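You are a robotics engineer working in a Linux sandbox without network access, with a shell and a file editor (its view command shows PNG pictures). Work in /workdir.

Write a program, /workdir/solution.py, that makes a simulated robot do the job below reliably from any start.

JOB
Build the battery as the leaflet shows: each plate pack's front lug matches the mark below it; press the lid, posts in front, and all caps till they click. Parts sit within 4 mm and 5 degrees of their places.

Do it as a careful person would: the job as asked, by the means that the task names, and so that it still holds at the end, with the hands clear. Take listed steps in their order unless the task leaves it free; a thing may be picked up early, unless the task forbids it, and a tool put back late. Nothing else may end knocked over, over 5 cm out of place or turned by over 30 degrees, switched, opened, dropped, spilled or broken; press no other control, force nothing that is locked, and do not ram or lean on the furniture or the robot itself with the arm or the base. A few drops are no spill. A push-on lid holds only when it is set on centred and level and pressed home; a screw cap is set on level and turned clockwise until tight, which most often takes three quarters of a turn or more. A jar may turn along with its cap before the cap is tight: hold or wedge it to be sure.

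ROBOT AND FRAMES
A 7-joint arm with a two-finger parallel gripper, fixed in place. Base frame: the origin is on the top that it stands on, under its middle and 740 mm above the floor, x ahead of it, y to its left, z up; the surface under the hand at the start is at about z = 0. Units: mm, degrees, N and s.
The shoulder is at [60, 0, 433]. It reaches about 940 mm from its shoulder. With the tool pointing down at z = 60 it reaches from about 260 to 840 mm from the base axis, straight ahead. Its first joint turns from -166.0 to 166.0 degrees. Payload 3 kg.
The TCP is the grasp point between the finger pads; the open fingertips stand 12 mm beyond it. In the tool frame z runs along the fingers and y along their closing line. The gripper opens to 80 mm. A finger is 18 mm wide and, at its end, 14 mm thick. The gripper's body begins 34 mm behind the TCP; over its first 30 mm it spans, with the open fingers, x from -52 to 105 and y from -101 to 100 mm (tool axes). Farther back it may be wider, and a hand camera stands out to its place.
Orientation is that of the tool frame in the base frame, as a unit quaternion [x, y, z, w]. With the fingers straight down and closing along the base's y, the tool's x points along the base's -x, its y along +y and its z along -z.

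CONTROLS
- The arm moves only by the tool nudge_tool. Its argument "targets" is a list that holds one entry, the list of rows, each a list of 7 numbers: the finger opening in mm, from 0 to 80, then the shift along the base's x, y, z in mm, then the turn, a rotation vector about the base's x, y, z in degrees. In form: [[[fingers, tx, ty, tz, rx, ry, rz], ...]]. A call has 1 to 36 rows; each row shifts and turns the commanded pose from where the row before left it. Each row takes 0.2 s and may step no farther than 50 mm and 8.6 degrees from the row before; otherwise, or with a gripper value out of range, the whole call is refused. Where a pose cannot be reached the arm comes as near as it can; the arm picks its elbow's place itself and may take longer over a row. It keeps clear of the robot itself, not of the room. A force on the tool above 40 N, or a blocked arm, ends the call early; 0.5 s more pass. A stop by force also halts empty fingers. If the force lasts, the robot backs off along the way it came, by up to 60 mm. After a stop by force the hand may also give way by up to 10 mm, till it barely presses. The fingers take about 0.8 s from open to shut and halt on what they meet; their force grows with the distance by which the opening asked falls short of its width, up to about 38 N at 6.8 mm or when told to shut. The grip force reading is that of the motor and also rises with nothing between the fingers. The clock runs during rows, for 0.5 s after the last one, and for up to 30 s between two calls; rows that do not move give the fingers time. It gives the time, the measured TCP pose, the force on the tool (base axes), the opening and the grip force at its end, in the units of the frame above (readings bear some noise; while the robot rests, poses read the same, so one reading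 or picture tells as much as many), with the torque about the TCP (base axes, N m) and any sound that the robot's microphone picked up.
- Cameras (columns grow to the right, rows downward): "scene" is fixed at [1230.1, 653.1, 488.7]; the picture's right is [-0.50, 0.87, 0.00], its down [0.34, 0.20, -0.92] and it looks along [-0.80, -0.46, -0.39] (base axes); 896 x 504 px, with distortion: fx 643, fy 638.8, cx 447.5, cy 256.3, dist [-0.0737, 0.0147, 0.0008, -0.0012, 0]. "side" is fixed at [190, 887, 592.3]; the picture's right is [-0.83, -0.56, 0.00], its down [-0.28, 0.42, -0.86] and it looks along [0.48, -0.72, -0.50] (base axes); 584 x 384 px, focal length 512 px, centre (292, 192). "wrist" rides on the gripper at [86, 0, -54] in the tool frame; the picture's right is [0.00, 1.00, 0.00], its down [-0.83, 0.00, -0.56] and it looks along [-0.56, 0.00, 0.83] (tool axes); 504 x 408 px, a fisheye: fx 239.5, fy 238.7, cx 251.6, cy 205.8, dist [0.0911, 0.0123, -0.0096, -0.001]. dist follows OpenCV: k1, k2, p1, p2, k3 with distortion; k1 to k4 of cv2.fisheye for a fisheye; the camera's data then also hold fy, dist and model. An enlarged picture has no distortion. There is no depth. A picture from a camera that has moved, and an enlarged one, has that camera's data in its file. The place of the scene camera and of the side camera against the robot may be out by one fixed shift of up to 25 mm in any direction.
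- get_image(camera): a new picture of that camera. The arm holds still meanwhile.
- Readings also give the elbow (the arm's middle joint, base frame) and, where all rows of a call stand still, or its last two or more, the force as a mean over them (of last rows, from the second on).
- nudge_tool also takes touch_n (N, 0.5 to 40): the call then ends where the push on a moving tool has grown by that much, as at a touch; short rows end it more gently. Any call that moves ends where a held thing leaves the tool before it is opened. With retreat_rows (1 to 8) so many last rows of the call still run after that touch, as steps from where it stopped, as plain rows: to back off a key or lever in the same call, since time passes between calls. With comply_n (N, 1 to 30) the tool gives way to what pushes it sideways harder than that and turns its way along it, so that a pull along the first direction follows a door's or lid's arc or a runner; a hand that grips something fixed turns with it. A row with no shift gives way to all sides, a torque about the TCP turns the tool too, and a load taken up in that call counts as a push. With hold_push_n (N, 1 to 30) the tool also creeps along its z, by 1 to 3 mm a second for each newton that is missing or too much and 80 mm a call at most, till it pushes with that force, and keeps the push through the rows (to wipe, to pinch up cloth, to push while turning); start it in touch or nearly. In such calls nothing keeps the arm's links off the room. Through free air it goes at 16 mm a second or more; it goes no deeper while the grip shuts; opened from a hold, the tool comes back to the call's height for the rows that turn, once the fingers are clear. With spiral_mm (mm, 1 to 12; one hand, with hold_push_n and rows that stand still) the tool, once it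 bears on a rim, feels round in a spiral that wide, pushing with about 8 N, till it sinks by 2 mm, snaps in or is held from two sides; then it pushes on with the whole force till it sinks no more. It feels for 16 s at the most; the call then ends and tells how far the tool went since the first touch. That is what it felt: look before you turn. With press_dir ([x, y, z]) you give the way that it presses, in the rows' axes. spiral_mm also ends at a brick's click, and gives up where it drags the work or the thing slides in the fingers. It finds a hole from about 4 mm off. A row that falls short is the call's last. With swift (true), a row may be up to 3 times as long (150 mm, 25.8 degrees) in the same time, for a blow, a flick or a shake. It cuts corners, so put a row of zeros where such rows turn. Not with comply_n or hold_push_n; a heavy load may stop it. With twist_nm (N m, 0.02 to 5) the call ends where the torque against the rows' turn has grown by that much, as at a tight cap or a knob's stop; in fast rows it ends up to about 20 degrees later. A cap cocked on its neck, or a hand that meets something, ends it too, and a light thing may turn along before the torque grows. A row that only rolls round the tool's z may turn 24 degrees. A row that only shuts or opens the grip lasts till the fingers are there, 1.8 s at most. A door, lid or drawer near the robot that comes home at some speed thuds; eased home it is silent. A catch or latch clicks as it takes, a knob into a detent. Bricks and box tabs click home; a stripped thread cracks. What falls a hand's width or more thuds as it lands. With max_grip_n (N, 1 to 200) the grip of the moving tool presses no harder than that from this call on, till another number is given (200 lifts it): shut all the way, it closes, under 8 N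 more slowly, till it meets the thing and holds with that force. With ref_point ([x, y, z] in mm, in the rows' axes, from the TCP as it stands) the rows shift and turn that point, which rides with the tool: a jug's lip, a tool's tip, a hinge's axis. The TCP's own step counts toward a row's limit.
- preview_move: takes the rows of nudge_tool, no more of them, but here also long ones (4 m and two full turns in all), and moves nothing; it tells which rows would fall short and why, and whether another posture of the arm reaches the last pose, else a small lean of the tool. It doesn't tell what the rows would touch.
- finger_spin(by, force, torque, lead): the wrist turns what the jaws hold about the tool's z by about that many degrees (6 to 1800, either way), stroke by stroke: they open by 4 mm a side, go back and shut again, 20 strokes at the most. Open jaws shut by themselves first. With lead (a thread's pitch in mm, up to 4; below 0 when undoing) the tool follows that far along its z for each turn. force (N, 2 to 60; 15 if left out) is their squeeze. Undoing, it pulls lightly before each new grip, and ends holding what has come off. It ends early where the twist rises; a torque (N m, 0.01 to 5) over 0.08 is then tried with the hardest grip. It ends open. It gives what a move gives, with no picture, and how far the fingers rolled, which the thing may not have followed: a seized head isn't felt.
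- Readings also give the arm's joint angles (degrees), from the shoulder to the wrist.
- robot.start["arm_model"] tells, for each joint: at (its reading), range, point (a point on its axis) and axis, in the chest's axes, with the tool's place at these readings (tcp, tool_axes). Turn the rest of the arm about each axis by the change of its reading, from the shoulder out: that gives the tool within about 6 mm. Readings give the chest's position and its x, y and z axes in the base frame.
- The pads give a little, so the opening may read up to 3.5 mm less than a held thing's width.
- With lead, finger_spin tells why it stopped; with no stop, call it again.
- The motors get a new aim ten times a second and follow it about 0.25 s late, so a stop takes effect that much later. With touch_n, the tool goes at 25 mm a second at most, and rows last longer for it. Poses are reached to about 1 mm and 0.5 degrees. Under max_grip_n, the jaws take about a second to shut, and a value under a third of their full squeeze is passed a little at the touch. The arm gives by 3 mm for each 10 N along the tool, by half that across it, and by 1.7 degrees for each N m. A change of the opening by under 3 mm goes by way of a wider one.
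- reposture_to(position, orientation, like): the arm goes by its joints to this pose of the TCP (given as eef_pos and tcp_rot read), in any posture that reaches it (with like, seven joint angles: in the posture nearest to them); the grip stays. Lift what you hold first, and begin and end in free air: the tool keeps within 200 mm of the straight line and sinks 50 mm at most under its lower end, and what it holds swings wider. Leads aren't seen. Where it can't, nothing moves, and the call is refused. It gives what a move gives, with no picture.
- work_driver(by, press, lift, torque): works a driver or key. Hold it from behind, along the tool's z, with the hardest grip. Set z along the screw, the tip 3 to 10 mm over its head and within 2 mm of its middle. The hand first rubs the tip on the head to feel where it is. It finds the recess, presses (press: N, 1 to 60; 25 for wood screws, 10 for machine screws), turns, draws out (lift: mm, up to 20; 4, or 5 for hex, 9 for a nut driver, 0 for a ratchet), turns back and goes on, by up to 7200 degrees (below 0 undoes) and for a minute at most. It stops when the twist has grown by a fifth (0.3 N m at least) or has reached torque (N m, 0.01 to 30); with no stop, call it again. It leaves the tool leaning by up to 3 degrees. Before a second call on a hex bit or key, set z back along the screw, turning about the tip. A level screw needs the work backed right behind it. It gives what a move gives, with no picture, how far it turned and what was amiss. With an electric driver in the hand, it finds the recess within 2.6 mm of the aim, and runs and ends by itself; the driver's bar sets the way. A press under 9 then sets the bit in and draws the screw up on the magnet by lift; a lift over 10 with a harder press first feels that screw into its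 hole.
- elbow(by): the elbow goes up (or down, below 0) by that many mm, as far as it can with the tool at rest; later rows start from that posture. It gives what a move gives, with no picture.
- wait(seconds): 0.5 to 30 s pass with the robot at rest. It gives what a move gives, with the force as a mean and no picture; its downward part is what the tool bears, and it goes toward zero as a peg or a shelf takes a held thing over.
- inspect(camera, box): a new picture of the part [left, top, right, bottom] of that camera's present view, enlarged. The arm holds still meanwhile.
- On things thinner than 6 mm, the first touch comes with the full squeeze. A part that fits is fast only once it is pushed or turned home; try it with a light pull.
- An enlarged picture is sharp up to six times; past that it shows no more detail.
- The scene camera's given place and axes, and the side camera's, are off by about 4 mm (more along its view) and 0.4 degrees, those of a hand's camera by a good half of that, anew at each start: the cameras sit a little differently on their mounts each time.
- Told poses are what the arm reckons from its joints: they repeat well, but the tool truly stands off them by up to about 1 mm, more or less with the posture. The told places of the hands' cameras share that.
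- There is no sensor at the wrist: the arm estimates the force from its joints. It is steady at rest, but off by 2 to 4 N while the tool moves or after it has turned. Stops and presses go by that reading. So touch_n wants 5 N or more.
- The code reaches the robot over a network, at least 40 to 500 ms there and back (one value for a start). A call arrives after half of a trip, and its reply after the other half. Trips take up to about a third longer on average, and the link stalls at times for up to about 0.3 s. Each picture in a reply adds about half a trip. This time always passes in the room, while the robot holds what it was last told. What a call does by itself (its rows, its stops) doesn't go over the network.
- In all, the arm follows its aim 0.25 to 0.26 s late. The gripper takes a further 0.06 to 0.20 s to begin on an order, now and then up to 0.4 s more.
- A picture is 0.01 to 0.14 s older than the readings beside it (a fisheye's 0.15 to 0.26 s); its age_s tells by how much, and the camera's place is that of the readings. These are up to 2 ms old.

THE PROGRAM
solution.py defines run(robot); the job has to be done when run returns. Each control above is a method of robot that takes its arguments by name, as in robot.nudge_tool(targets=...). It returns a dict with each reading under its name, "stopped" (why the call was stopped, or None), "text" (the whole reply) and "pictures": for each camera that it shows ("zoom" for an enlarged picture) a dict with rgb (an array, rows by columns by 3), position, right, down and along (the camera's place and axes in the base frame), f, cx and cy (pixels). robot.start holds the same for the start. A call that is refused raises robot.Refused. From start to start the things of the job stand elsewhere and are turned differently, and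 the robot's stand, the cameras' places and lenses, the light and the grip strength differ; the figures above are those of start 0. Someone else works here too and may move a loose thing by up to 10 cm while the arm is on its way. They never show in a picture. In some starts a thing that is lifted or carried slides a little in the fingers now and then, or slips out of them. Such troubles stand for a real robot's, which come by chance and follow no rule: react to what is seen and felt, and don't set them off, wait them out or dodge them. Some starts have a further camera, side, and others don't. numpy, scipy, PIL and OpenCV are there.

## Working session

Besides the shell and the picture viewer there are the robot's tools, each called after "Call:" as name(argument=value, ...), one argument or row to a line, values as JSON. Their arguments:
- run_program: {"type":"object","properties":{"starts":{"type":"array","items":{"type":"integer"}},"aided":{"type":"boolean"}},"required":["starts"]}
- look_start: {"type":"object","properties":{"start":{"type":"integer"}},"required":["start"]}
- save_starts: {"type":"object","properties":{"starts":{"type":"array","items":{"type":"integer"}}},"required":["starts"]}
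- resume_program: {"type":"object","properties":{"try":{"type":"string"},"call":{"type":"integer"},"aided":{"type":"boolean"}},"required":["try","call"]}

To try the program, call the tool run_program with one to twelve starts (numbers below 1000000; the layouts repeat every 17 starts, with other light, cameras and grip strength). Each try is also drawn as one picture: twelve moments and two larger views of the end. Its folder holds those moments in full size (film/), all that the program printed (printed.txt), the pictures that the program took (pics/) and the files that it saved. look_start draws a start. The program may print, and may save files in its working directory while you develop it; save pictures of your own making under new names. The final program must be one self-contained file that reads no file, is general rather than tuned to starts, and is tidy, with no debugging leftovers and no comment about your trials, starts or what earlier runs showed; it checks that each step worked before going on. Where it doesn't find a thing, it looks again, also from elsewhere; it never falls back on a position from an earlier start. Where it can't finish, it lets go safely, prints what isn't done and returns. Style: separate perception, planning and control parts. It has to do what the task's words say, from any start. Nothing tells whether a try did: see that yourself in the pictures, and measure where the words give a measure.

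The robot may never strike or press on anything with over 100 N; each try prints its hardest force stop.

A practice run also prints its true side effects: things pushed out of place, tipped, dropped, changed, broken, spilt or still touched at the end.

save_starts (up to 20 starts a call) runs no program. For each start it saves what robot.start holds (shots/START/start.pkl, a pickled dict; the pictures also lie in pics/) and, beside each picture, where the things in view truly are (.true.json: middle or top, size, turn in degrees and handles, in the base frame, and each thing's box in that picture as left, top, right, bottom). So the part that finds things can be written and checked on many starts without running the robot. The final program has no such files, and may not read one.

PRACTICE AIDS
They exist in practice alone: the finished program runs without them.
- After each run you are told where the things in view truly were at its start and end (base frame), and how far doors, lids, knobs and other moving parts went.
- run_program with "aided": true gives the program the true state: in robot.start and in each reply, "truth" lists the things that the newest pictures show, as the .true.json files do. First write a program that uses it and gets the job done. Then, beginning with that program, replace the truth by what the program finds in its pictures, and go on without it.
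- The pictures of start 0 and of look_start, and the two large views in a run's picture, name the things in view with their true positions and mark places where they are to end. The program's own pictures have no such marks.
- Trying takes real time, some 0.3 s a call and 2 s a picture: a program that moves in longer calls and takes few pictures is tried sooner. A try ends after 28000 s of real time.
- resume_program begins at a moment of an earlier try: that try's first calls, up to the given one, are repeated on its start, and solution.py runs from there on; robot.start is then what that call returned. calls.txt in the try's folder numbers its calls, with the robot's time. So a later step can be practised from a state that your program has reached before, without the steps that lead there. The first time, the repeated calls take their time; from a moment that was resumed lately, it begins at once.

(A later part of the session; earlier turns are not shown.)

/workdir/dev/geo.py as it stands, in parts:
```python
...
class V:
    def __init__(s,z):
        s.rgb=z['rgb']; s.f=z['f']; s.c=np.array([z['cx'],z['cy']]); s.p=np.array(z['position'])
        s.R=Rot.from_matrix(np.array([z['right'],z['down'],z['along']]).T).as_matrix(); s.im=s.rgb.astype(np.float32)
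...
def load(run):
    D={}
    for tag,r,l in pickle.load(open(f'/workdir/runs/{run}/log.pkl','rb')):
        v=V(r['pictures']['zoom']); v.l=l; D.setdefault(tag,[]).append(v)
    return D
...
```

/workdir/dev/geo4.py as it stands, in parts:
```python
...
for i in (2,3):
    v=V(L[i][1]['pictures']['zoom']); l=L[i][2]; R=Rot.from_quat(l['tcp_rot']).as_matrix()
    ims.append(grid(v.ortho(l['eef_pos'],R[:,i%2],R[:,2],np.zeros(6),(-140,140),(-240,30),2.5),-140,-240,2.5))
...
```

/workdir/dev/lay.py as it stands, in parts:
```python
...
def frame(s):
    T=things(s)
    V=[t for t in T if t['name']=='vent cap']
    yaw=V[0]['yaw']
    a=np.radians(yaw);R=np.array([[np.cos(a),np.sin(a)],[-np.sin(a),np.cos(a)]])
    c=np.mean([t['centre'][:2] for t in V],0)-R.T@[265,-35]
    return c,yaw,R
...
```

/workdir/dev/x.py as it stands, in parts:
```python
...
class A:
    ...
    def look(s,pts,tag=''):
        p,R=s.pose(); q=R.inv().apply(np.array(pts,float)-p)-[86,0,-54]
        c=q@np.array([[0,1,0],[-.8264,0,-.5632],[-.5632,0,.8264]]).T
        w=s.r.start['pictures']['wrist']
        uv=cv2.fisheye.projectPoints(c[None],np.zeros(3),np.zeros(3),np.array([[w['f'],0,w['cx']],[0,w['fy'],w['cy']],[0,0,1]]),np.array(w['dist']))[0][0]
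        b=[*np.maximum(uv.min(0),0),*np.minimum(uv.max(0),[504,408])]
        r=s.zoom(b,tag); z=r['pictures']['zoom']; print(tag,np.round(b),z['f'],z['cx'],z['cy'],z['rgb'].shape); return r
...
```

```bash
mkdir -p /workdir/src; cd /workdir/src; cat > a_base.py <<'E'
"""Builds the battery: six plate packs, the lid, six vent caps and the plus post cap.

Units are mm, degrees and N.  A pose is a 4 x 4 matrix in the base frame unless said otherwise.
The file runs from geometry and part models through perception, planning and control to the job.
"""
from dataclasses import dataclass, field
from itertools import combinations, product

import cv2
import numpy as np
from scipy.ndimage import gaussian_filter1d
from scipy.optimize import minimize
from scipy.spatial.transform import Rotation


class Setback(Exception):
    """A step did not work; it may work after another look."""


# =============================================================================================
# Geometry
# =============================================================================================

UP = np.array([0.0, 0.0, 1.0])


def make_pose(rotation, position):
    pose = np.eye(4)
    pose[:3, :3], pose[:3, 3] = rotation, position
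    return pose


def shift(x=0.0, y=0.0, z=0.0):
    return make_pose(np.eye(3), (x, y, z))


def turn(x=0.0, y=0.0, z=0.0):
    return make_pose(cv2.Rodrigues(np.radians([x, y, z], dtype=float))[0], 0.0)


def inverse(pose):
    return make_pose(pose[:3, :3].T, -pose[:3, :3].T @ pose[:3, 3])


def transform(pose, points):
    return np.asarray(points, float) @ pose[:3, :3].T + pose[:3, 3]


def displaced(pose, frame, step):
    """The pose shifted by step[:3] and turned by step[3:6], along and about the axes of frame."""
    return frame @ shift(*step[:3]) @ turn(*step[3:6]) @ inverse(frame) @ pose


def difference(start, goal):
    """Shift and rotation vector, in base axes, that lead from one pose to the other."""
    rotation = Rotation.from_matrix(goal[:3, :3] @ start[:3, :3].T)
    return np.r_[goal[:3, 3] - start[:3, 3], rotation.as_rotvec(degrees=True)]


def advanced(pose, step):
    """The pose after a shift and a turn about its own origin, both in base axes."""
    return displaced(pose, shift(*pose[:3, 3]), step)


def length(vectors):
    return np.linalg.norm(vectors, axis=-1)


def unit(vectors):
    return vectors / np.maximum(length(vectors), 1e-9)[..., None]


def bearing(vector):
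    return np.degrees(np.arctan2(vector[1], vector[0]))


def tilt(pose):
    return np.degrees(np.arccos(np.clip(pose[2, 2], -1, 1)))


def tool_turn(yaw, lean=0.0):
    """Fingers down with the hand camera looking toward yaw; lean tips the fingers that way."""
    return turn(z=yaw) @ turn(y=180.0 - lean)


def rectangle(half_x, half_y, z):
    return np.array([(half_x, half_y, z), (-half_x, half_y, z), (-half_x, -half_y, z), (half_x, -half_y, z)])


def rings(*radii_and_heights):
    angles = np.linspace(0, 2 * np.pi, 32, endpoint=False)
    return np.vstack([np.c_[r * np.cos(angles), r * np.sin(angles), np.full(32, z)] for r, z in radii_and_heights])


@dataclass(eq=False)
class Box:
    low: tuple
    high: tuple
    pose: np.ndarray = field(default_factory=lambda: np.eye(4))

    def at(self, pose):
        return Box(self.low, self.high, pose @ self.pose)

    def grown(self, margin):
        return Box(np.subtract(self.low, margin), np.add(self.high, margin), self.pose)

    def points(self, spacing=np.inf):
        """A lattice through the box; its corners if no spacing is given."""
        axes = [np.linspace(a, b, 2 + int((b - a) / spacing)) for a, b in zip(self.low, self.high)]
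        return transform(self.pose, np.stack(np.meshgrid(*axes), -1).reshape(-1, 3))

    def distance(self, points):
        local = transform(inverse(self.pose), points)
        beyond = np.maximum(self.low - local, local - self.high)
        return length(np.maximum(beyond, 0)) + np.minimum(beyond.max(-1), 0)

    def hides(self, eye, points):
        eye, points = transform(inverse(self.pose), eye), transform(inverse(self.pose), points)
        crossings = (np.array([self.low, self.high])[:, None] - eye) / (points - eye + 1e-9)
        enters, leaves = crossings.min(0).max(1), crossings.max(0).min(1)
        return (enters < leaves) & (enters < 1) & (leaves > 0)


# =============================================================================================
# Models of the parts and the hand
# =============================================================================================

@dataclass(eq=False)
class Shape:
    """What can be seen of a thing, in its own frame."""
    outlines: list                              # (corners of a convex body, its colour)
    lines: list = field(default_factory=list)   # (start, end, "ridge" or "step")
    solids: list = field(default_factory=list)  # boxes that hide the features behind them


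@dataclass(eq=False)
class Kind:
    """A sort of loose part.  Its origin is the middle of its foot, z is up and -y the front."""
    name: str
    shape: Shape
    bounds: Box
    grip_height: float    # of the TCP over the foot
    grip_width: float
    opening: float        # of the fingers while they come and go
    draw: float           # the lift that frees it from its holder
    entry: float          # how far it goes into its seat
    is_round: bool = False
    clicks: bool = True


# The case's origin is the middle of its rim; the marks are on its -y wall.
RIM_HEIGHT = 96.0
CELL_PITCH = 24.5
CELLS = (np.arange(6) - 2.5) * CELL_PITCH
CASE_BODY = Box((-75.2, -43.5, -76), (75.2, 43.5, 0))
CASE_JIG = Box((-105, -58, -RIM_HEIGHT), (105, 58, -74))
CASE_SHAPE = Shape(
    outlines=[(rectangle(75.0, 43.3, -0.4), "green")],
    lines=[((x, -38, -0.4), (x, 38, -0.4), "ridge") for x in CELLS[1:] - CELL_PITCH / 2])
MARK_DEPTH = 13.0
PACK_DEPTH = 84.0
LID_DEPTH = 6.0

LUG_OFFSET = 18.2
LUG_HEIGHT = 91.0
LUG = np.vstack([rectangle(x, y, z) for z in (81.0, 99.7) for x, y in ((7.5, 3.2), (6.0, 4.7))]
                + [rectangle(6.0, 3.2, 101.2)])
PACK = Kind(
    "plate pack",
    Shape(outlines=[(LUG - (0, LUG_OFFSET, 0), "red"), (LUG + (0, LUG_OFFSET, 0), "blue")],
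          lines=[((x, y, 6), (x, y, 70), "ridge") for x in (-10, 10) for y in (-24, -12, 0, 12, 24)]
          + [((x, -34, 2), (x, 34, 2), "step") for x in (-10, 10)],
          solids=[Box((-9, -37, 3), (9, 37, 76))]),
    Box((-10, -39, 0), (10, 39, 101)),
    grip_height=98, grip_width=46, opening=58, draw=32, entry=PACK_DEPTH, clicks=False)

PLUS_POST = np.array([-58.3, -33.2, 28.6])
MINUS_POST = PLUS_POST * (-1, 1, 1)
VENT_FOOT = 33.0
LID = Kind(
    "lid",
    Shape(outlines=[(Box((-79.2, -47.6, 0), (79.2, 47.6, 28.2)).points(), "dark"),
                    (rings((11.7, 0)) + PLUS_POST, "red"), (rings((11.7, 0)) + MINUS_POST, "blue")]
          + [(rings((4.8, 42.2))[::2] + (x, 0, 0), "dark") for x in CELLS],
          solids=[Box((-73, -14, 28), (73, 14, 41))]
          + [Box(post - (5, 5, 0), post + (5, 5, 13)) for post in (PLUS_POST, MINUS_POST)]),
    Box((-79.2, -47.6, 0), (79.2, 47.6, 43)),
    grip_height=43, grip_width=28, opening=48, draw=25, entry=LID_DEPTH)

VENT_CAP = Kind(
    "vent cap",
    Shape(outlines=[(rings((7.45, 10), (7.45, 24.7), (6.3, 26)), "yellow"),
                    (rings((3.0, 0), (4.4, 1.4), (4.4, 10)), "yellow")]),
    Box((-7.5, -7.5, 0), (7.5, 7.5, 26)),
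    grip_height=25.5, grip_width=14, opening=28, draw=28, entry=10, is_round=True)

POST_CAP = Kind(
    "plus post cap",
    Shape(outlines=[(rings((9.45, 0), (9.45, 18.3), (7.7, 20)), "red")]),
    Box((-9.5, -9.5, 0), (9.5, 9.5, 20)),
    grip_height=19, grip_width=18, opening=32, draw=28, entry=12, is_round=True)

HAND_BOXES = [Box((-24, -102, -55), (24, 102, -34)), Box((-32, -102, -110), (32, 102, -55)),
              Box((-52, -25, -105), (0, 25, -55)), Box((0, -18, -100), (110, 18, -45)),
              Box((-52, -90, -160), (52, 90, -105)), Box((-55, -55, -260), (55, 55, -160))]


def finger_boxes(gap):
    pad = Box((-9, gap / 2, -9), (9, gap / 2 + 14, 12))
    root = Box((-10.5, gap / 2 + 7, -34), (10.5, gap / 2 + 25, -9))
    return [box.at(turn(z=side)) for box in (pad, root) for side in (0, 180)]


@dataclass(eq=False)
class Part:
    kind: Kind
    pose: np.ndarray

    @property
    def box(self):
        return self.kind.bounds.at(self.pose)

    @property
    def middle(self):
        return self.box.points().mean(0)


E
cat > b_see.py <<'E'
# =============================================================================================
# Perception
# =============================================================================================

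TINT_LEVELS = {"red": 0.19, "blue": 0.10, "yellow": 0.14, "green": 0.13}


def tint(rgb, colour):
    """How strongly pixels show a colour, largely regardless of how brightly they are lit."""
    r, g, b = np.moveaxis(rgb, -1, 0)
    total = r + g + b + 25
    if colour == "dark":
        return -np.log(total) / 3
    if colour == "yellow":
        return (np.minimum(r, g) - b) / total
    own, *others = {"red": (r, g, b), "green": (g, r, b), "blue": (b, r, g)}[colour]
    return (own - np.maximum(*others)) / total


class View:
    """A picture with the model of the camera that took it."""

    def __init__(self, picture, mount=np.eye(4), gains=None, screens=()):
        image = np.asarray(picture["rgb"], np.float32)
        self.image = image * (neutral_gains(image) if gains is None else gains)
        self.size = np.array(image.shape[1::-1])
        axes = np.column_stack([picture["right"], picture["down"], picture["along"]])
        self.pose = make_pose(Rotation.from_matrix(axes).as_matrix(), picture["position"]) @ mount
        self.focal = np.array([picture["f"], picture.get("fy", picture["f"])])
        self.centre = np.array([picture["cx"], picture["cy"]])
        self.lens = picture.get("model")
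        self.distortion = np.array(picture.get("dist", ()), float)
        self.screens = list(screens)

    @property
    def eye(self):
        return self.pose[:3, 3]

    def project(self, points):
        local = transform(inverse(self.pose), points)
        flat = local[:, :2] / np.maximum(local[:, 2:], 1.0)
        if self.lens == "fisheye":
            flat = cv2.fisheye.distortPoints(flat[None], np.eye(3), self.distortion)[0]
        elif self.distortion.size:
            flat = cv2.projectPoints(local, np.zeros(3), np.zeros(3), np.eye(3), self.distortion)[0][:, 0]
        return flat * self.focal + self.centre

    def rays(self, pixels):
        flat = ((np.asarray(pixels, float) - self.centre) / self.focal)[None]
        if self.lens == "fisheye":
            flat = cv2.fisheye.undistortPoints(flat, np.eye(3), self.distortion)
        elif self.distortion.size:
            flat = cv2.undistortPoints(flat, np.eye(3), self.distortion)
        return unit(np.c_[flat.reshape(-1, 2), np.ones(len(pixels))]) @ self.pose[:3, :3].T

    def shows(self, pixels):
        return ((pixels > 1) & (pixels < self.size - 2)).all(-1)

    def colours(self, pixels):
        """Colours at a rows x columns x 2 array of pixel places."""
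        return cv2.remap(self.image, pixels.astype(np.float32), None, cv2.INTER_LINEAR,
                         borderMode=cv2.BORDER_REPLICATE)

    def mask(self, colour):
        return (tint(cv2.GaussianBlur(self.image, (0, 0), 0.7), colour) > TINT_LEVELS[colour]).astype(np.uint8)

    def patches(self, colour, least_area):
        """Convex hulls of the connected regions of one colour."""
        contours = cv2.findContours(self.mask(colour), cv2.RETR_EXTERNAL, cv2.CHAIN_APPROX_SIMPLE)[0]
        hulls = [cv2.convexHull(contour)[:, 0].astype(np.float32) for contour in contours]
        return [hull for hull in hulls if cv2.contourArea(hull) >= least_area]

    def silhouette(self, points):
        return cv2.convexHull(self.project(points).astype(np.float32))[:, 0]


def neutral_gains(image):
    """Channel gains that take the colour cast out of a picture."""
    pixels = image[::4, ::4].reshape(-1, 3).astype(np.float32)
    plain = pixels[(pixels.min(1) > 0.55 * pixels.max(1)) & (pixels.max(1) > 40) & (pixels.max(1) < 250)]
    if len(plain) < 100:
        return np.ones(3, np.float32)
    return 1 / np.median(plain / plain.mean(1, keepdims=True), axis=0)


def centroid(hull):
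    moments = cv2.moments(hull)
    return np.array([moments["m10"], moments["m01"]]) / moments["m00"]


def overlap(first, second):
    common = cv2.intersectConvexConvex(first, second)[0]
    return common / max(cv2.contourArea(first) + cv2.contourArea(second) - common, 1.0)


# ---- Fitting a shape to the edges in pictures ------------------------------------------------

def edge_probes(view, shape, pose):
    """Points on the shape's visible edges: (points in its frame, outward picture normals, sort)."""
    hulls, edges = [], []
    for corners, colour in shape.outlines:
        pixels = view.project(transform(pose, corners)).astype(np.float32)
        order = cv2.convexHull(pixels, returnPoints=False)[:, 0]
        edges.append((corners[order], corners[np.roll(order, -1)], colour))
        hulls.append((pixels[order], colour))
    edges += [(np.array([start], float), np.array([end], float), sort) for start, end, sort in shape.lines]
    screens = view.screens + [solid.at(pose) for solid in shape.solids]
    for starts, ends, sort in edges:
        spans = view.project(transform(pose, ends)) - view.project(transform(pose, starts))
        counts = np.clip(length(spans) / 8, 1, 24).astype(int)
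        owner = np.repeat(np.arange(len(counts)), counts)
        along = np.concatenate([(np.arange(count) + 0.5) / count for count in counts])[:, None]
        points = starts[owner] * (1 - along) + ends[owner] * along
        placed = transform(pose, points)
        pixels = view.project(placed)
        visible = view.shows(pixels)
        for screen in screens:
            visible &= ~screen.hides(view.eye, placed)
        for hull, colour in hulls:
            if colour == sort != "dark":
                visible &= [cv2.pointPolygonTest(hull, pixel, True) < 1 for pixel in pixels.tolist()]
        if visible.any():
            yield points[visible], (unit(spans)[owner, ::-1] * (1, -1))[visible], sort


def find_edges(view, pixels, normals, sort, reach):
    """Searches along each normal; gives the distance to the edge and whether there is one."""
    steps = np.arange(-reach - 2, reach + 2.1, 0.5)
    track = pixels[:, None] + normals[:, None] * steps[:, None]
    sideways = (normals[:, ::-1] * (1, -1))[:, None]
    widths = (-3, -1.5, 0, 1.5, 3) if sort in ("ridge", "step") else (-1, 0, 1)
    colours = np.mean([view.colours(track + width * sideways) for width in widths], axis=0)
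    if sort == "ridge":
        strength = gaussian_filter1d(tint(colours, "dark"), 2.6, axis=1, order=2) / 0.0008
    elif sort == "step":
        strength = length(gaussian_filter1d(np.log(colours + 30), 2, axis=1, order=1)) / 0.02
    else:
        strength = -gaussian_filter1d(tint(colours, sort), 2, axis=1, order=1) / 0.008
    strength = strength * (1 - 0.5 * (steps / steps[-1]) ** 2)
    best = strength[:, 4:-4].argmax(1) + 4
    rows = np.arange(len(best))
    if sort == "ridge":
        sharp = -gaussian_filter1d(colours.sum(2), 2.6, axis=1, order=2)
    else:
        contrast = colours[rows, best + 3] - colours[rows, best - 3]
        if sort in TINT_LEVELS:
            contrast -= 0.8 * contrast.mean(1, keepdims=True)
        sharp = (gaussian_filter1d(colours, 1.6, axis=1, order=1) * contrast[:, None]).sum(2)
    peak = np.where(abs(np.arange(len(steps)) - best[:, None]) <= 3, sharp, -np.inf).argmax(1)
    before, at, after = (sharp[rows, peak + side] for side in (-1, 0, 1))
    fraction = np.clip(0.5 * (before - after) / np.minimum(before - 2 * at + after, -1e-6), -0.5, 0.5)
    return steps[peak] + 0.5 * fraction, strength[rows, best] > 1


def fit_edges(views, shape, place, spread, reaches=(24, 12, 6, 3), start=None):
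    """Finds the numbers x for which place(x, view) lays the shape on its edges in all views.

    spread tells how far each number is expected to be from zero.  Gives x and the share of the
    visible edges that were found in their places.
    """
    spread = np.asarray(spread, float)
    x = np.zeros(len(spread)) if start is None else np.array(start, float)
    free = np.flatnonzero(spread)
    for reach in reaches:
        matches, expected = [], 0
        for view in views:
            found = []
            for points, normals, sort in edge_probes(view, shape, place(x, view)):
                pixels = view.project(transform(place(x, view), points))
                distances, seen = find_edges(view, pixels, normals, sort, reach)
                found.append(np.c_[points, normals, pixels + normals * distances[:, None]][seen])
                expected += len(points)
            if sum(map(len, found)):
                matches.append((view, *np.split(np.vstack(found), [3, 5], axis=1)))
        if sum(len(match[1]) for match in matches) < 8:
            return x, 0.0

        def misses(x):
            return np.concatenate([((view.project(transform(place(x, view), points)) - edges) * normals).sum(1)
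                                   for view, points, normals, edges in matches])

        for _ in range(4):
            miss = misses(x)
            slopes = np.column_stack([(misses(x + 0.01 * np.eye(len(x))[i]) - miss) / 0.01 for i in free])
            weights = 80 * len(matches) / len(miss) / (1 + (miss / max(0.7, reach / 5)) ** 2)
            stiffness = slopes.T @ (slopes * weights[:, None]) + np.diag(spread[free] ** -2)
            x[free] -= np.linalg.solve(stiffness, slopes.T @ (weights * miss) + x[free] / spread[free] ** 2)
    return x, np.sum(abs(misses(x)) < 1.5) / expected


def refine(views, shape, pose, frame, spread, **options):
    """Fits a pose that may give along and about the axes of frame; gives it with its support."""
    step, support = fit_edges(views, shape, lambda x, view: displaced(pose, frame, x), spread, **options)
    return displaced(pose, frame, step), support


# ---- The case --------------------------------------------------------------------------------

def spot_case(view):
    """Rough poses of the green things shaped like the case, as (likeness, pose)."""
    corners = CASE_BODY.points(50)

    def pose_of(x):
        return shift(x[0], x[1], RIM_HEIGHT) @ turn(z=x[2])

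    found = []
    for hull in view.patches("green", 250):
        def unlikeness(x):
            return 1 - overlap(view.silhouette(transform(pose_of(x), corners)), hull)

        ray = view.rays([centroid(hull)])[0]
        middle = view.eye + ray * (0.65 * RIM_HEIGHT - view.eye[2]) / min(ray[2], -1e-3)
        if length(middle) < 1000:
            guess = min(((*middle[:2], yaw) for yaw in range(0, 180, 10)), key=unlikeness)
            best = minimize(unlikeness, guess, method="Nelder-Mead",
                            options={"initial_simplex": guess + 10 * np.eye(4, 3, -1), "xatol": 0.2, "fatol": 1e-3})
            found.append((1 - best.fun, pose_of(best.x)))
    return [(likeness, pose) for likeness, pose in found if likeness > 0.45]


def calibrate(views, case):
    """Fits the case and the hand camera's seat on its mount together: (case, mount, support)."""
    def place(x, view):
        mount = displaced(np.eye(4), np.eye(4), x[6:])
        return view.pose @ inverse(mount) @ inverse(view.pose) @ displaced(case, case, x[:6])

    x, support = fit_edges(views, CASE_SHAPE, place, (8, 8, 0, 0, 0, 4, 2.5, 2.5, 2.5, 0.3, 0.3, 0.3),
                           reaches=(24, 16, 8, 4, 2))
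    return displaced(case, case, x[:6]), displaced(np.eye(4), np.eye(4), x[6:]), support


def read_marks(views, case):
    """The colour of the mark under each cell on the case's -y wall, or None if they are not there."""
    patch = np.array([(x, CASE_BODY.low[1], z - MARK_DEPTH) for x, z in product(np.linspace(-5, 5, 7), repeat=2)])
    for view in views:
        if transform(inverse(case), view.eye)[1] < 2 * CASE_BODY.low[1]:
            colours = view.colours(np.array([view.project(transform(case, patch + (x, 0, 0))) for x in CELLS]))
            red, blue = ((tint(colours, colour) > TINT_LEVELS[colour] / 2).mean(1) for colour in ("red", "blue"))
            if abs(red - blue).min() > 0.25:
                return ["red" if more else "blue" for more in red > blue]
    return None


# ---- Loose parts -----------------------------------------------------------------------------

def locate_spots(views, colour):
    """Triangulates the small patches of one colour; gives (position, diameter) for each."""
    owners, eyes, rays, widths = [], [], [], []
    for index, view in enumerate(views):
        for hull in view.patches(colour, 5):
            ray, right, below = view.rays(centroid(hull) + np.eye(3, 2, -1))
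            area = (cv2.contourArea(hull) + cv2.arcLength(hull, True) / 2) * length(np.cross(right - ray, below - ray))
            owners.append(index)
            eyes.append(view.eye)
            rays.append(ray)
            widths.append(2 * np.sqrt(area / np.pi))
    owners, eyes, rays, widths = map(np.array, (owners, eyes, rays, widths))

    def meeting(members):
        across = np.eye(3) - rays[members, :, None] * rays[members, None, :]
        return np.linalg.lstsq(across.sum(0), np.einsum("nij,nj->i", across, eyes[members]), rcond=None)[0]

    candidates = []
    for pair in map(list, combinations(range(len(owners)), 2)):
        point = meeting(pair)
        misses, diameters = length(np.cross(point - eyes, rays)), length(point - eyes) * widths
        agree = (misses < 3.0) & (diameters > 8) & (diameters < 34)
        if owners[pair[0]] != owners[pair[1]] and agree[pair].all() and -6 < point[2] < 165:
            candidates.append((misses[agree].mean() / 2 - len(set(owners[agree])), np.flatnonzero(agree)))
    spots, used = [], set()
    for _, members in sorted(candidates, key=lambda candidate: candidate[0]):
        members = [member for member in members if member not in used]
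        if len(set(owners[members])) >= 2:
            used.update(members)
            point = meeting(members)
            spots.append((point, np.median(length(point - eyes[members]) * widths[members])))
    return spots


def spot_parts(views, case):
    """Rough poses of all parts that the views show, told apart by their coloured patches."""
    def spots(colour):
        marks = Box((-80, -49, -40), (80, -38, 0)).at(case)
        return [(point, size) for point, size in locate_spots(views, colour)
                if marks.distance(point) > 0 and work_area(case).distance(point) < 0]

    def pairs(distance):
        fits = sorted((abs(length(red - blue) - distance), i, j)
                      for (i, (red, _)), (j, (blue, _)) in product(reds.items(), blues.items()))
        for error, i, j in fits:
            if error < 6 and i in reds and j in blues:
                yield reds.pop(i)[0], blues.pop(j)[0]

    reds, blues = dict(enumerate(spots("red"))), dict(enumerate(spots("blue")))
    parts = []
    for red, blue in pairs(2 * LUG_OFFSET):
        parts.append(Part(PACK, frame_along(red, blue) @ turn(z=-90) @ shift(z=-LUG_HEIGHT)))
    for red, blue in pairs(length(PLUS_POST - MINUS_POST)):
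        parts.append(Part(LID, frame_along(red, blue) @ shift(0, -PLUS_POST[1], -PLUS_POST[2])))
    parts += [Part(POST_CAP, shift(*point - 10 * UP)) for point, size in reds.values() if size > 16]
    parts += [Part(VENT_CAP, shift(*point - 18 * UP)) for point, size in spots("yellow") if size > 12]
    return parts


def frame_along(start, end):
    """The frame midway between two points, with x from one to the other and y level."""
    x = unit(end - start)
    y = unit(np.cross(UP, x))
    return make_pose(np.column_stack([x, y, np.cross(x, y)]), (start + end) / 2)


def work_area(case):
    """The bench beside and in front of the case; the leaflet with its pictures stands behind it."""
    return Box((-600, -500, -110), (600, 165, 80)).at(case)


def fit_resting(views, part):
    """The exact pose of a part that stands near part.pose, and its support."""
    kind = part.kind
    upright = shift(*part.middle) @ turn(z=bearing(part.pose[:, 0])) @ shift(z=-kind.bounds.high[2] / 2)
    shape = Shape(kind.shape.outlines[:1]) if kind.is_round else Shape(kind.shape.outlines, [], kind.shape.solids)
    return refine(views, shape, upright, upright, (6, 6, 3, 0, 0, 0 if kind.is_round else 6), reaches=(40, 20, 10, 5, 3))


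def fit_held(view, kind, tool, held):
    """The pose in the tool frame of a part that may have slid between the pads, and its support."""
    best = None
    for pivot in (0, -6, 6, -14, 14, -24, 24):
        spread = (1.5, 0.3, 3, 0.3, 3, 0) if kind.is_round else (3, 0.4, 3, 0.4, 8, 0.4)
        pose, support = refine([view], kind.shape, tool @ turn(y=pivot) @ held, tool, spread, reaches=(48, 24, 12, 6, 3))
        if best is None or support > best[1] + 0.05:
            best = inverse(tool) @ pose, support
        if best[1] > 0.85:
            break
    return best


class Eyes:
    """Takes the pictures, and keeps what is known about the hand camera."""

    def __init__(self, robot, arm):
        self.robot, self.arm = robot, arm
        self.wide_view = View(robot.start["pictures"]["wrist"])
        self.camera_in_tool = inverse(arm.pose) @ self.wide_view.pose
        self.mount = np.eye(4)
        self.gains = None

    def _hand_view(self, picture):
        fingers = [box.grown(1.0).at(self.arm.pose) for box in finger_boxes(self.arm.gap)]
        return View(picture, self.mount, self.gains, fingers)

    def fixed(self):
        return [View(self.robot.get_image(camera=name)["pictures"][name])
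                for name in self.robot.start["pictures"] if name in ("scene", "side")]

    def wide(self):
        picture = self.robot.get_image(camera="wrist")["pictures"]["wrist"]
        self.gains = neutral_gains(picture["rgb"])
        return self._hand_view(picture)

    def close(self, points):
        """An enlarged hand camera picture that takes in the given points."""
        self.wide_view.pose = self.arm.pose @ self.camera_in_tool @ self.mount
        pixels = self.wide_view.project(points)
        low = np.clip(pixels.min(0), 0, self.wide_view.size - 60)
        high = np.clip(pixels.max(0), low + 60, self.wide_view.size)
        box = [int(round(value)) for value in (*low, *high)]
        return self._hand_view(self.robot.inspect(camera="wrist", box=box)["pictures"]["zoom"])


E
cat > c_plan.py <<'E'
# =============================================================================================
# Planning
# =============================================================================================

SURVEY_HEIGHT = 300.0
TRAVEL_HEIGHT = 195.0     # of the TCP: an empty hand or a cap clears the finished battery
INNER_RADIUS = 335.0      # nearer to the shoulder, a raised hand folds the elbow to its stop
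HAND_POINTS = np.vstack([box.points(14) for box in HAND_BOXES])


@dataclass(eq=False)
class Transfer:
    """How a part is taken and put down."""
    grasp: np.ndarray     # the tool in the part's frame
    seat: np.ndarray      # where the part is to end


class Planner:
    """Chooses grasps and routes that suit the arm and keep the hand off everything else."""

    def __init__(self, start):
        model = start["arm_model"]
        chest = make_pose(np.transpose(start["chest axes"]), start["chest position"])
        points = transform(chest, model["point"])
        self.shoulder, elbow, wrist = points[1], points[3], points[5]
        self.upper_arm, self.forearm = length(elbow - self.shoulder), length(wrist - elbow)
        hand, axis = transform(chest, model["tcp"]) - wrist, chest[:3, :3] @ model["axis"][6]
        self.hand_length, self.hand_offset = hand @ axis, length(np.cross(hand, axis))

    def outward(self, point):
        return (point[:3] - self.shoulder) * (1, 1, 0)

    def clamp(self, point, height, outer=np.inf):
        """The nearest point at that height in the ring where the hand moves freely."""
        radial = self.outward(point)
        return self.shoulder * (1, 1, 0) + unit(radial) * np.clip(length(radial), INNER_RADIUS, outer) + height * UP

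    def roll(self, tool):
        """How far the hand is turned from facing outward, counted the way the wrist can turn."""
        return (bearing(tool[:, 1]) - 90 - bearing(self.outward(tool[:, 3])) + 135) % 360 - 135

    def strain(self, tool):
        """Zero for a pose well within the arm's joint ranges; it grows toward and past their ends."""
        axis, radial = tool[:3, 2], unit(self.outward(tool[:, 3]))
        sideways = np.cross(UP, radial)
        wrist = tool[:3, 3] - self.hand_length * axis - self.hand_offset * unit(np.cross(axis, sideways))
        arm = wrist - self.shoulder
        span, full = length(arm), self.upper_arm + self.forearm
        if span > full - 6:
            return np.inf
        bend = np.arccos(np.clip((span ** 2 + self.forearm ** 2 - self.upper_arm ** 2) / (2 * span * self.forearm), -1, 1))
        wrist_bend = np.degrees(np.arctan2(axis[2], axis @ radial) % -(2 * np.pi) - np.arctan2(arm[2], arm @ radial) + bend)
        return (max(0, span - (full - 20)) + max(0, 222 - span) / 2 + max(0, wrist_bend - 18)
                + max(0, abs(self.roll(tool) - 45) - 140) / 2)

    def station(self, target, yaw, height, setback):
        """A tool pose from which the hand camera, setback behind the target, looks at it along yaw."""
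        return shift(*self.clamp(transform(shift(*target) @ turn(z=yaw), (86 - setback, 0, 0)), height, 740)) @ tool_turn(yaw)

    def survey_stations(self, centre, case, swerve=0.0):
        """Poses for overlapping wide pictures of the bench around a point."""
        yaw = bearing(self.outward(centre))
        stations = []
        for along, across in ((30, -55), (-40, 55), (-230, 50), (-200, -55)):
            point = transform(shift(*centre) @ turn(z=yaw), (along, across + swerve, 0))
            point = transform(case, np.minimum(transform(inverse(case), point), (np.inf, 130, np.inf)))
            point = self.clamp(point, SURVEY_HEIGHT, 700)
            stations.append(shift(*point) @ tool_turn(yaw))
        return stations

    def overhead(self, tool, height):
        return make_pose(tool[:3, :3], self.clamp(tool[:3, 3], max(height, tool[2, 3])))

    def route(self, start, goal, height=TRAVEL_HEIGHT):
        """Waypoints up to a height, across and round the base, and down to the goal."""
        ends = [self.overhead(tool, height) for tool in (start, goal)]
        yaws = [bearing(self.outward(tool[:, 3])) + self.roll(tool) for tool in ends]
        first, last = (make_pose(turn(z=-yaw)[:3, :3] @ tool[:3, :3], tool[:3, 3]) for yaw, tool in zip(yaws, ends))
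        step = difference(first, last)
        count = int(max(length(step[:3]) / 36, np.hypot(yaws[1] - yaws[0], length(step[3:])) / 7.5)) + 1
        waypoints = []
        for share in np.linspace(0, 1, count + 1):
            tool = advanced(first, share * step)
            rotation = turn(z=np.interp(share, (0, 1), yaws))[:3, :3] @ tool[:3, :3]
            waypoints.append(make_pose(rotation, self.clamp(tool[:3, 3], tool[2, 3])))
        return waypoints + [goal]

    def cost(self, tool, kind, obstacles):
        """How poor a pose is for taking or leaving a part; infinite if it cannot be used."""
        strain = max(self.strain(tool), self.strain(shift(z=kind.draw) @ tool))
        if not np.isfinite(strain):
            return np.inf
        hand = clearance(tool, HAND_POINTS, obstacles)
        fingers = clearance(tool, np.vstack([box.points(5) for box in finger_boxes(kind.opening)]), obstacles)
        if hand < 4 or fingers < 0.4:
            return np.inf
        return strain + 2 * max(0, 12 - hand) + 4 * max(0, 2.5 - fingers) + abs(self.roll(tool)) / 40

    def transfers(self, part, seat, obstacles):
        """The ways to bring a part to its seat, best first."""
        kind, ranked = part.kind, []
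        for lean in (0, -7, 7, -14, 14, -20, 20, -26, 26):
            grip = shift(z=kind.grip_height + abs(lean) / 10) @ tool_turn(0, lean)
            if kind.is_round:
                along = bearing(seat[:, 0]) - bearing(part.pose[:, 0])
                takes = [(self.cost(part.pose @ turn(z=along + yaw) @ grip, kind, obstacles), along + yaw) for yaw in range(0, 360, 30)]
                leaves = [(self.cost(seat @ turn(z=yaw) @ grip, kind, obstacles), yaw) for yaw in range(0, 360, 90)]
                ways = [(take + leave, yaw, end - yaw) for (take, yaw), (leave, end) in product(takes, sorted(leaves)[:1])]
            else:
                ways = [(sum(self.cost(pose @ turn(z=yaw) @ grip, kind, obstacles) for pose in (part.pose, seat)), yaw, 0)
                        for yaw in (0, 180)]
            ranked += [(cost + abs(lean) * 0.8, Transfer(turn(z=yaw) @ grip, seat @ turn(z=spin)))
                       for cost, yaw, spin in ways if np.isfinite(cost)]
        return [transfer for _, transfer in sorted(ranked, key=lambda entry: entry[0])]


def clearance(tool, points, obstacles):
    """The least distance of points of the hand from the bench and the obstacles as it comes down."""
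    placed = transform(tool, points)
    swept = np.vstack([placed + rise * UP for rise in (0, 30, 60)])
    swept = swept[swept[:, 2] < 280]
    return min([placed[:, 2].min()] + [box.distance(swept).min() for box in obstacles if len(swept)])


def leaflet_zone(case):
    """The space behind the work area in which the leaflet leans back."""
    return Box((-500, 0, 0), (500, 400, 300)).at(case @ shift(0, 168, -RIM_HEIGHT) @ turn(x=-25))


E
cat > d_ctl.py <<'E'
# =============================================================================================
# Control
# =============================================================================================

class Arm:
    """Moves the tool and keeps the newest readings."""

    def __init__(self, robot):
        self.robot = robot
        self.clicks = 0
        self._read(robot.start)
        self.aim = self.pose          # the commanded pose
        self.opening = self.gap       # the commanded opening

    def _read(self, reply):
        self.pose = make_pose(Rotation.from_quat(reply["tcp_rot"]).as_matrix(), reply["eef_pos"])
        self.force = np.array(reply.get("mean force", reply["ft_force"]), float)
        self.gap = reply["finger_gap"]
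        self.clicks += any(sound in str(reply.get("heard", "")) for sound in ("snap", "click"))

    def _rows(self, waypoints, stride, twist=8.0):
        rows, last = [], self.aim
        for waypoint in waypoints:
            step = difference(last, waypoint)
            count = int(np.ceil(max(length(step[:3]) / stride, length(step[3:]) / twist) - 1e-4))
            rows += [step / max(count, 1)] * count
            last = waypoint
        return rows

    def _targets(self, rows):
        return [[[float(self.opening), *map(float, row)] for row in rows]]

    def _send(self, rows, **guards):
        """Runs rows; tells whether they ran to their end."""
        for first in range(0, len(rows), 36):
            batch = rows[first:first + 36]
            reply = self.robot.nudge_tool(targets=self._targets(batch), **guards)
            self._read(reply)
            if reply["stopped"]:
                if "row's line" in reply["stopped"]:
                    way = unit(batch[-1][:3])
                    self.aim = shift(*way * (way @ difference(self.aim, self.pose)[:3])) @ self.aim
                if "row's line" not in reply["stopped"] or length(difference(self.aim, self.pose)) > 5:
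                    self.aim = self.pose
                return False
            for row in batch:
                self.aim = advanced(self.aim, row)
        return True

    def can_follow(self, waypoints):
        rows = self._rows(waypoints, 400, 90)
        return len(rows) <= 36 and "short" not in self.robot.preview_move(targets=self._targets(rows))["text"]

    def follow(self, waypoints, stride=42):
        """Goes through free air."""
        if not self._send(self._rows(waypoints, stride) + [np.zeros(6)]):
            raise Setback("the arm was stopped on its way")
        if length(difference(self.pose, self.aim)) > 6:
            self.aim = self.pose
            raise Setback("the arm fell short")

    def settle(self, goal, point=(0, 0, 0), tolerance=0.35):
        """Goes to a pose and trims the aim until a point of the tool is over its place."""
        self.follow([goal], stride=15)
        for _ in range(4):
            miss = (transform(goal, point) - transform(self.pose, point)) * (1, 1, 0)
            if length(miss) < tolerance:
                break
            self.follow([shift(*0.8 * miss) @ self.aim])

    def feel(self, way, force=8.0):
        """Moves slowly by a vector; tells whether it touched something before the end."""
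        return not self._send(self._rows([shift(*way) @ self.aim], 5), touch_n=force)

    def push(self, depth):
        """Lowers the aim, whatever is in the way, and waits for a steady force."""
        return self._send([np.r_[-depth * UP, 0, 0, 0]] + [np.zeros(6)] * 2)

    def grip(self, opening):
        self.opening = opening
        self._send([np.zeros(6)])

    def holds(self, kind):
        return self.opening == 0 and abs(self.gap - kind.grip_width) < 3


E
cat > e_job.py <<'E'
# =============================================================================================
# The job
# =============================================================================================

class Job:
    def __init__(self, robot):
        self.arm = Arm(robot)
        self.eyes = Eyes(robot, self.arm)
        self.planner = Planner(robot.start)
        self.case = self.marks = None
        self.loose, self.built, self.holders = [], [], []

    def go(self, goal, height=TRAVEL_HEIGHT):
        self.arm.follow(self.planner.route(self.arm.aim, goal, height))

    def obstacles(self, but=None):
        return ([CASE_BODY.at(self.case), CASE_JIG.at(self.case), leaflet_zone(self.case)] + self.holders
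                + [part.box for part in self.loose if part is not but] + self.built)

    def find_case(self):
        arm, eyes, planner = self.arm, self.eyes, self.planner
        guesses = [guess for view in eyes.fixed() + [eyes.wide()] for guess in spot_case(view)]
        for _, guess in sorted(guesses, key=lambda entry: -entry[0]):
            middle = guess[:3, 3]
            station = planner.station(middle, bearing(planner.outward(middle)), SURVEY_HEIGHT, 110)
            height = max(arm.aim[2, 3], SURVEY_HEIGHT + 30)
            arm.follow(planner.route(arm.aim, make_pose(arm.aim[:3, :3], station[:3, 3]), height)[:-1])
            self.go(station)
            likeness, case = max(spot_case(eyes.wide()), key=lambda entry: entry[0], default=(0, None))
            if likeness < 0.75:
                continue
            stations = [planner.station(case[:3, 3], bearing(case[:, 0]) + yaw, height, setback)
                        for yaw, height, setback in ((90, 195, 135), (-90, 195, 135), (0, 225, 86), (180, 225, 86))]
            stations.remove(max(stations[2:], key=lambda tool: abs(planner.roll(tool)))) if False else None
            stations = stations[:2] + [min(stations[2:], key=lambda tool: abs(planner.roll(tool)))]
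            views = [eyes.close(CASE_BODY.at(case).grown(10).points(40))]
            for station in sorted(stations, key=planner.roll):
                self.go(station)
                views.append(eyes.close(Box((-88, -56, -25), (88, 56, 0)).at(case).points(40)))
            case, mount, support = calibrate(views, case)
            if support < 0.6:
                continue
            eyes.mount = eyes.mount @ mount
            for view in views:
                view.pose = view.pose @ mount
            for case in (case, case @ turn(z=180)):
                marks = read_marks(views, case)
                if marks:
                    self.case, self.marks = case, marks
                    return
        raise Setback("the case was not found")

    def survey(self, centre, swerve=0.0):
        views = []
        self.arm.opening = 80
        for station in self.planner.survey_stations(centre, self.case, swerve):
            self.go(station)
            views.append(self.eyes.wide())
        parts = spot_parts(views, self.case)
        self.loose = [part for part in parts if CASE_BODY.at(self.case).grown((10, 10, 80)).distance(part.middle) > 0]

    def choose(self, part, seat):
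        for transfer in self.planner.transfers(part, seat, self.obstacles(part))[:30]:
            take = part.pose @ transfer.grasp
            hover = shift(z=part.kind.draw) @ take
            leave = transfer.seat @ transfer.grasp
            there = self.planner.route(self.arm.aim, hover)
            back = self.planner.route(hover, leave, self.carry_height(part.kind))
            if self.arm.can_follow(there[:-2:5] + there[-2:] + [take, hover] + back[:-2:5] + back[-2:]):
                return transfer
        raise Setback(f"no way to grasp the {part.kind.name}")

    def carry_height(self, kind):
        return max(TRAVEL_HEIGHT, RIM_HEIGHT + 35 + kind.grip_height)

    def pick(self, part, seat):
        arm, kind = self.arm, part.kind
        part.pose = shift(*transform(part.pose, (0, 0, kind.grip_height))) @ turn(z=bearing(part.pose[:, 0])) @ shift(z=-kind.grip_height)
        transfer = self.choose(part, seat)
        arm.opening = kind.opening + 12
        views = []
        hover = shift(z=kind.draw) @ part.pose @ transfer.grasp
        self.go(self.planner.overhead(hover, TRAVEL_HEIGHT + 20))
        for stage in range(2):
            corners = np.vstack([corners for corners, _ in kind.shape.outlines])
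            views.append(self.eyes.close(Box(corners.min(0), corners.max(0), part.pose).grown(8).points(40)))
            pose, support = fit_resting(views, part)
            if support < 0.5:
                raise Setback(f"the {kind.name} is not where it was")
            part.pose = pose
            take = part.pose @ transfer.grasp
            if stage == 0:
                arm.follow([shift(z=kind.draw) @ take], stride=30)
        arm.opening = kind.opening
        arm.settle(shift(z=18) @ take, tolerance=0.5)
        if arm.feel((take[2, 3] - arm.pose[2, 3]) * UP, 10):
            raise Setback("the fingers met something")
        arm.grip(0)
        if not arm.holds(kind):
            arm.grip(kind.opening)
            raise Setback(f"the fingers missed the {kind.name}")
        held = inverse(arm.pose) @ part.pose
        held = shift(y=-transform(held, (0, 0, kind.grip_height))[1]) @ held
        arm.follow([shift(z=kind.draw) @ arm.aim], stride=10)
        return held, transfer.seat

    def insert(self, kind, held, seat):
        arm = self.arm
        above = shift(z=kind.entry + (32 if kind is PACK else 30 if kind is LID else 24)) @ seat
        self.go(above @ inverse(held), self.carry_height(kind))
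        for attempt in range(3):
            if not arm.holds(kind):
                raise Setback(f"the {kind.name} slipped out")
            view = self.eyes.close(kind.bounds.grown(8).at(arm.pose @ held).points(40))
            held, support = fit_held(view, kind, arm.pose, held)
            arm.follow([above @ inverse(held)], stride=10)
            arm.settle(shift(z=kind.entry + 4) @ seat @ inverse(held), held[:3, 3])
            rest, clicks = arm.force[2], arm.clicks
            arm.feel(-(kind.entry + 7) * UP)
            short = (arm.pose @ held)[2, 3] - seat[2, 3]
            if short < 4:
                for _ in range(8):
                    if not kind.clicks or arm.clicks > clicks or arm.force[2] - rest > 28:
                        break
                    arm.push(2)
                if not kind.clicks or arm.clicks > clicks:
                    arm.push(arm.aim[2, 3] - arm.pose[2, 3])
                    arm.grip(kind.opening)
                    arm.follow([shift(z=25) @ arm.aim], stride=15)
                    return
            arm.follow([shift(z=above[2, 3] - seat[2, 3] - short) @ arm.pose], stride=10)
        raise Setback(f"the {kind.name} does not go in")

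    def fit(self, kind, seat):
        for attempt in range(3):
            try:
                parts = [part for part in self.loose if part.kind is kind]
                if not parts:
                    raise Setback(f"no {kind.name} in sight")
                part = min(parts, key=lambda p: (not kind.is_round and p.pose[:3, 1] @ seat[:3, 1] < 0,
                                                 abs(length(self.planner.outward(p.middle)) - 500)))
                held, turned = self.pick(part, seat)
                self.loose.remove(part)
                self.insert(kind, held, turned)
                return
            except Setback as setback:
                print("setback:", setback)
                if self.arm.holds(kind):
                    raise
                self.survey(self.case[:3, 3])

    def build(self):
        self.find_case()
        self.survey(self.case[:3, 3])
        for part in self.loose:
            if part.kind is PACK:
                self.holders.append(Box((-15, -45, -10), (15, 45, 24)).at(shift(*part.middle[:2], 6) @ turn(z=bearing(part.pose[:, 0]))))
        for colour in ("red", "blue"):
            for x, mark in zip(CELLS, self.marks):
                if mark == colour:
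                    seat = self.case @ shift(x, 0, -PACK_DEPTH) @ turn(z=0 if mark == "red" else 180)
                    self.fit(PACK, seat)
                    self.built.append(Box((-7.5, -23, 80), (7.5, 23, 101), seat))
        lid = self.case @ shift(z=-LID_DEPTH)
        self.fit(LID, lid)
        self.built += [Box((-79.2, -47.6, 0), (79.2, 47.6, 28.2), lid), Box((-73.5, -14, 28), (73.5, 14, 43), lid)]
        for x in CELLS:
            seat = lid @ shift(x, 0, VENT_FOOT)
            self.fit(VENT_CAP, seat)
            self.built.append(VENT_CAP.bounds.at(seat))
        self.fit(POST_CAP, lid @ shift(*PLUS_POST))
        self.arm.follow([shift(z=100) @ self.arm.aim])


def run(robot):
    try:
        Job(robot).build()
    except Setback as setback:
        print("Not done:", setback)
E
cat > z_dbg.py <<'E'


# ---- practice wrapper (not part of the final program) ----
import pickle as _pk, time as _tm, traceback as _tb
np.set_printoptions(precision=2, suppress=True, linewidth=200)
_S = {"truth": [], "n": 0, "log": [], "tcp": None}
_NAMES = {"plate pack": "plate pack", "lid": "battery lid", "vent cap": "vent cap", "plus post cap": "plus post cap"}
def _near(name, p):
    L = [t for t in _S["truth"] if t["name"] == _NAMES.get(name, name)]
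    return min(L, key=lambda t: length(np.array(t["centre"]) - p)) if L else None
def _cmp(kind, pose):
    m = Part(kind, pose).middle; t = _near(kind.name, m)
    s = f"{kind.name} mid {m.round(1)} yaw {bearing(pose[:, 0]):.1f} tilt {tilt(pose):.1f}"
    return s + (f" | ERR {(m - t['centre']).round(1)} true yaw {t['yaw']} tilt {t['tilt']}" if t else "")
class _Robot:
    def __init__(s, r): s.r = r; s.start = r.start; s.Refused = r.Refused; _S["truth"] = r.start.get("truth", [])
    def __getattr__(s, name):
        def f(**k):
            _S["n"] += 1
            r = getattr(s.r, name)(**k)
            if r.get("truth"): _S["truth"] = r["truth"]
            if "eef_pos" in r:
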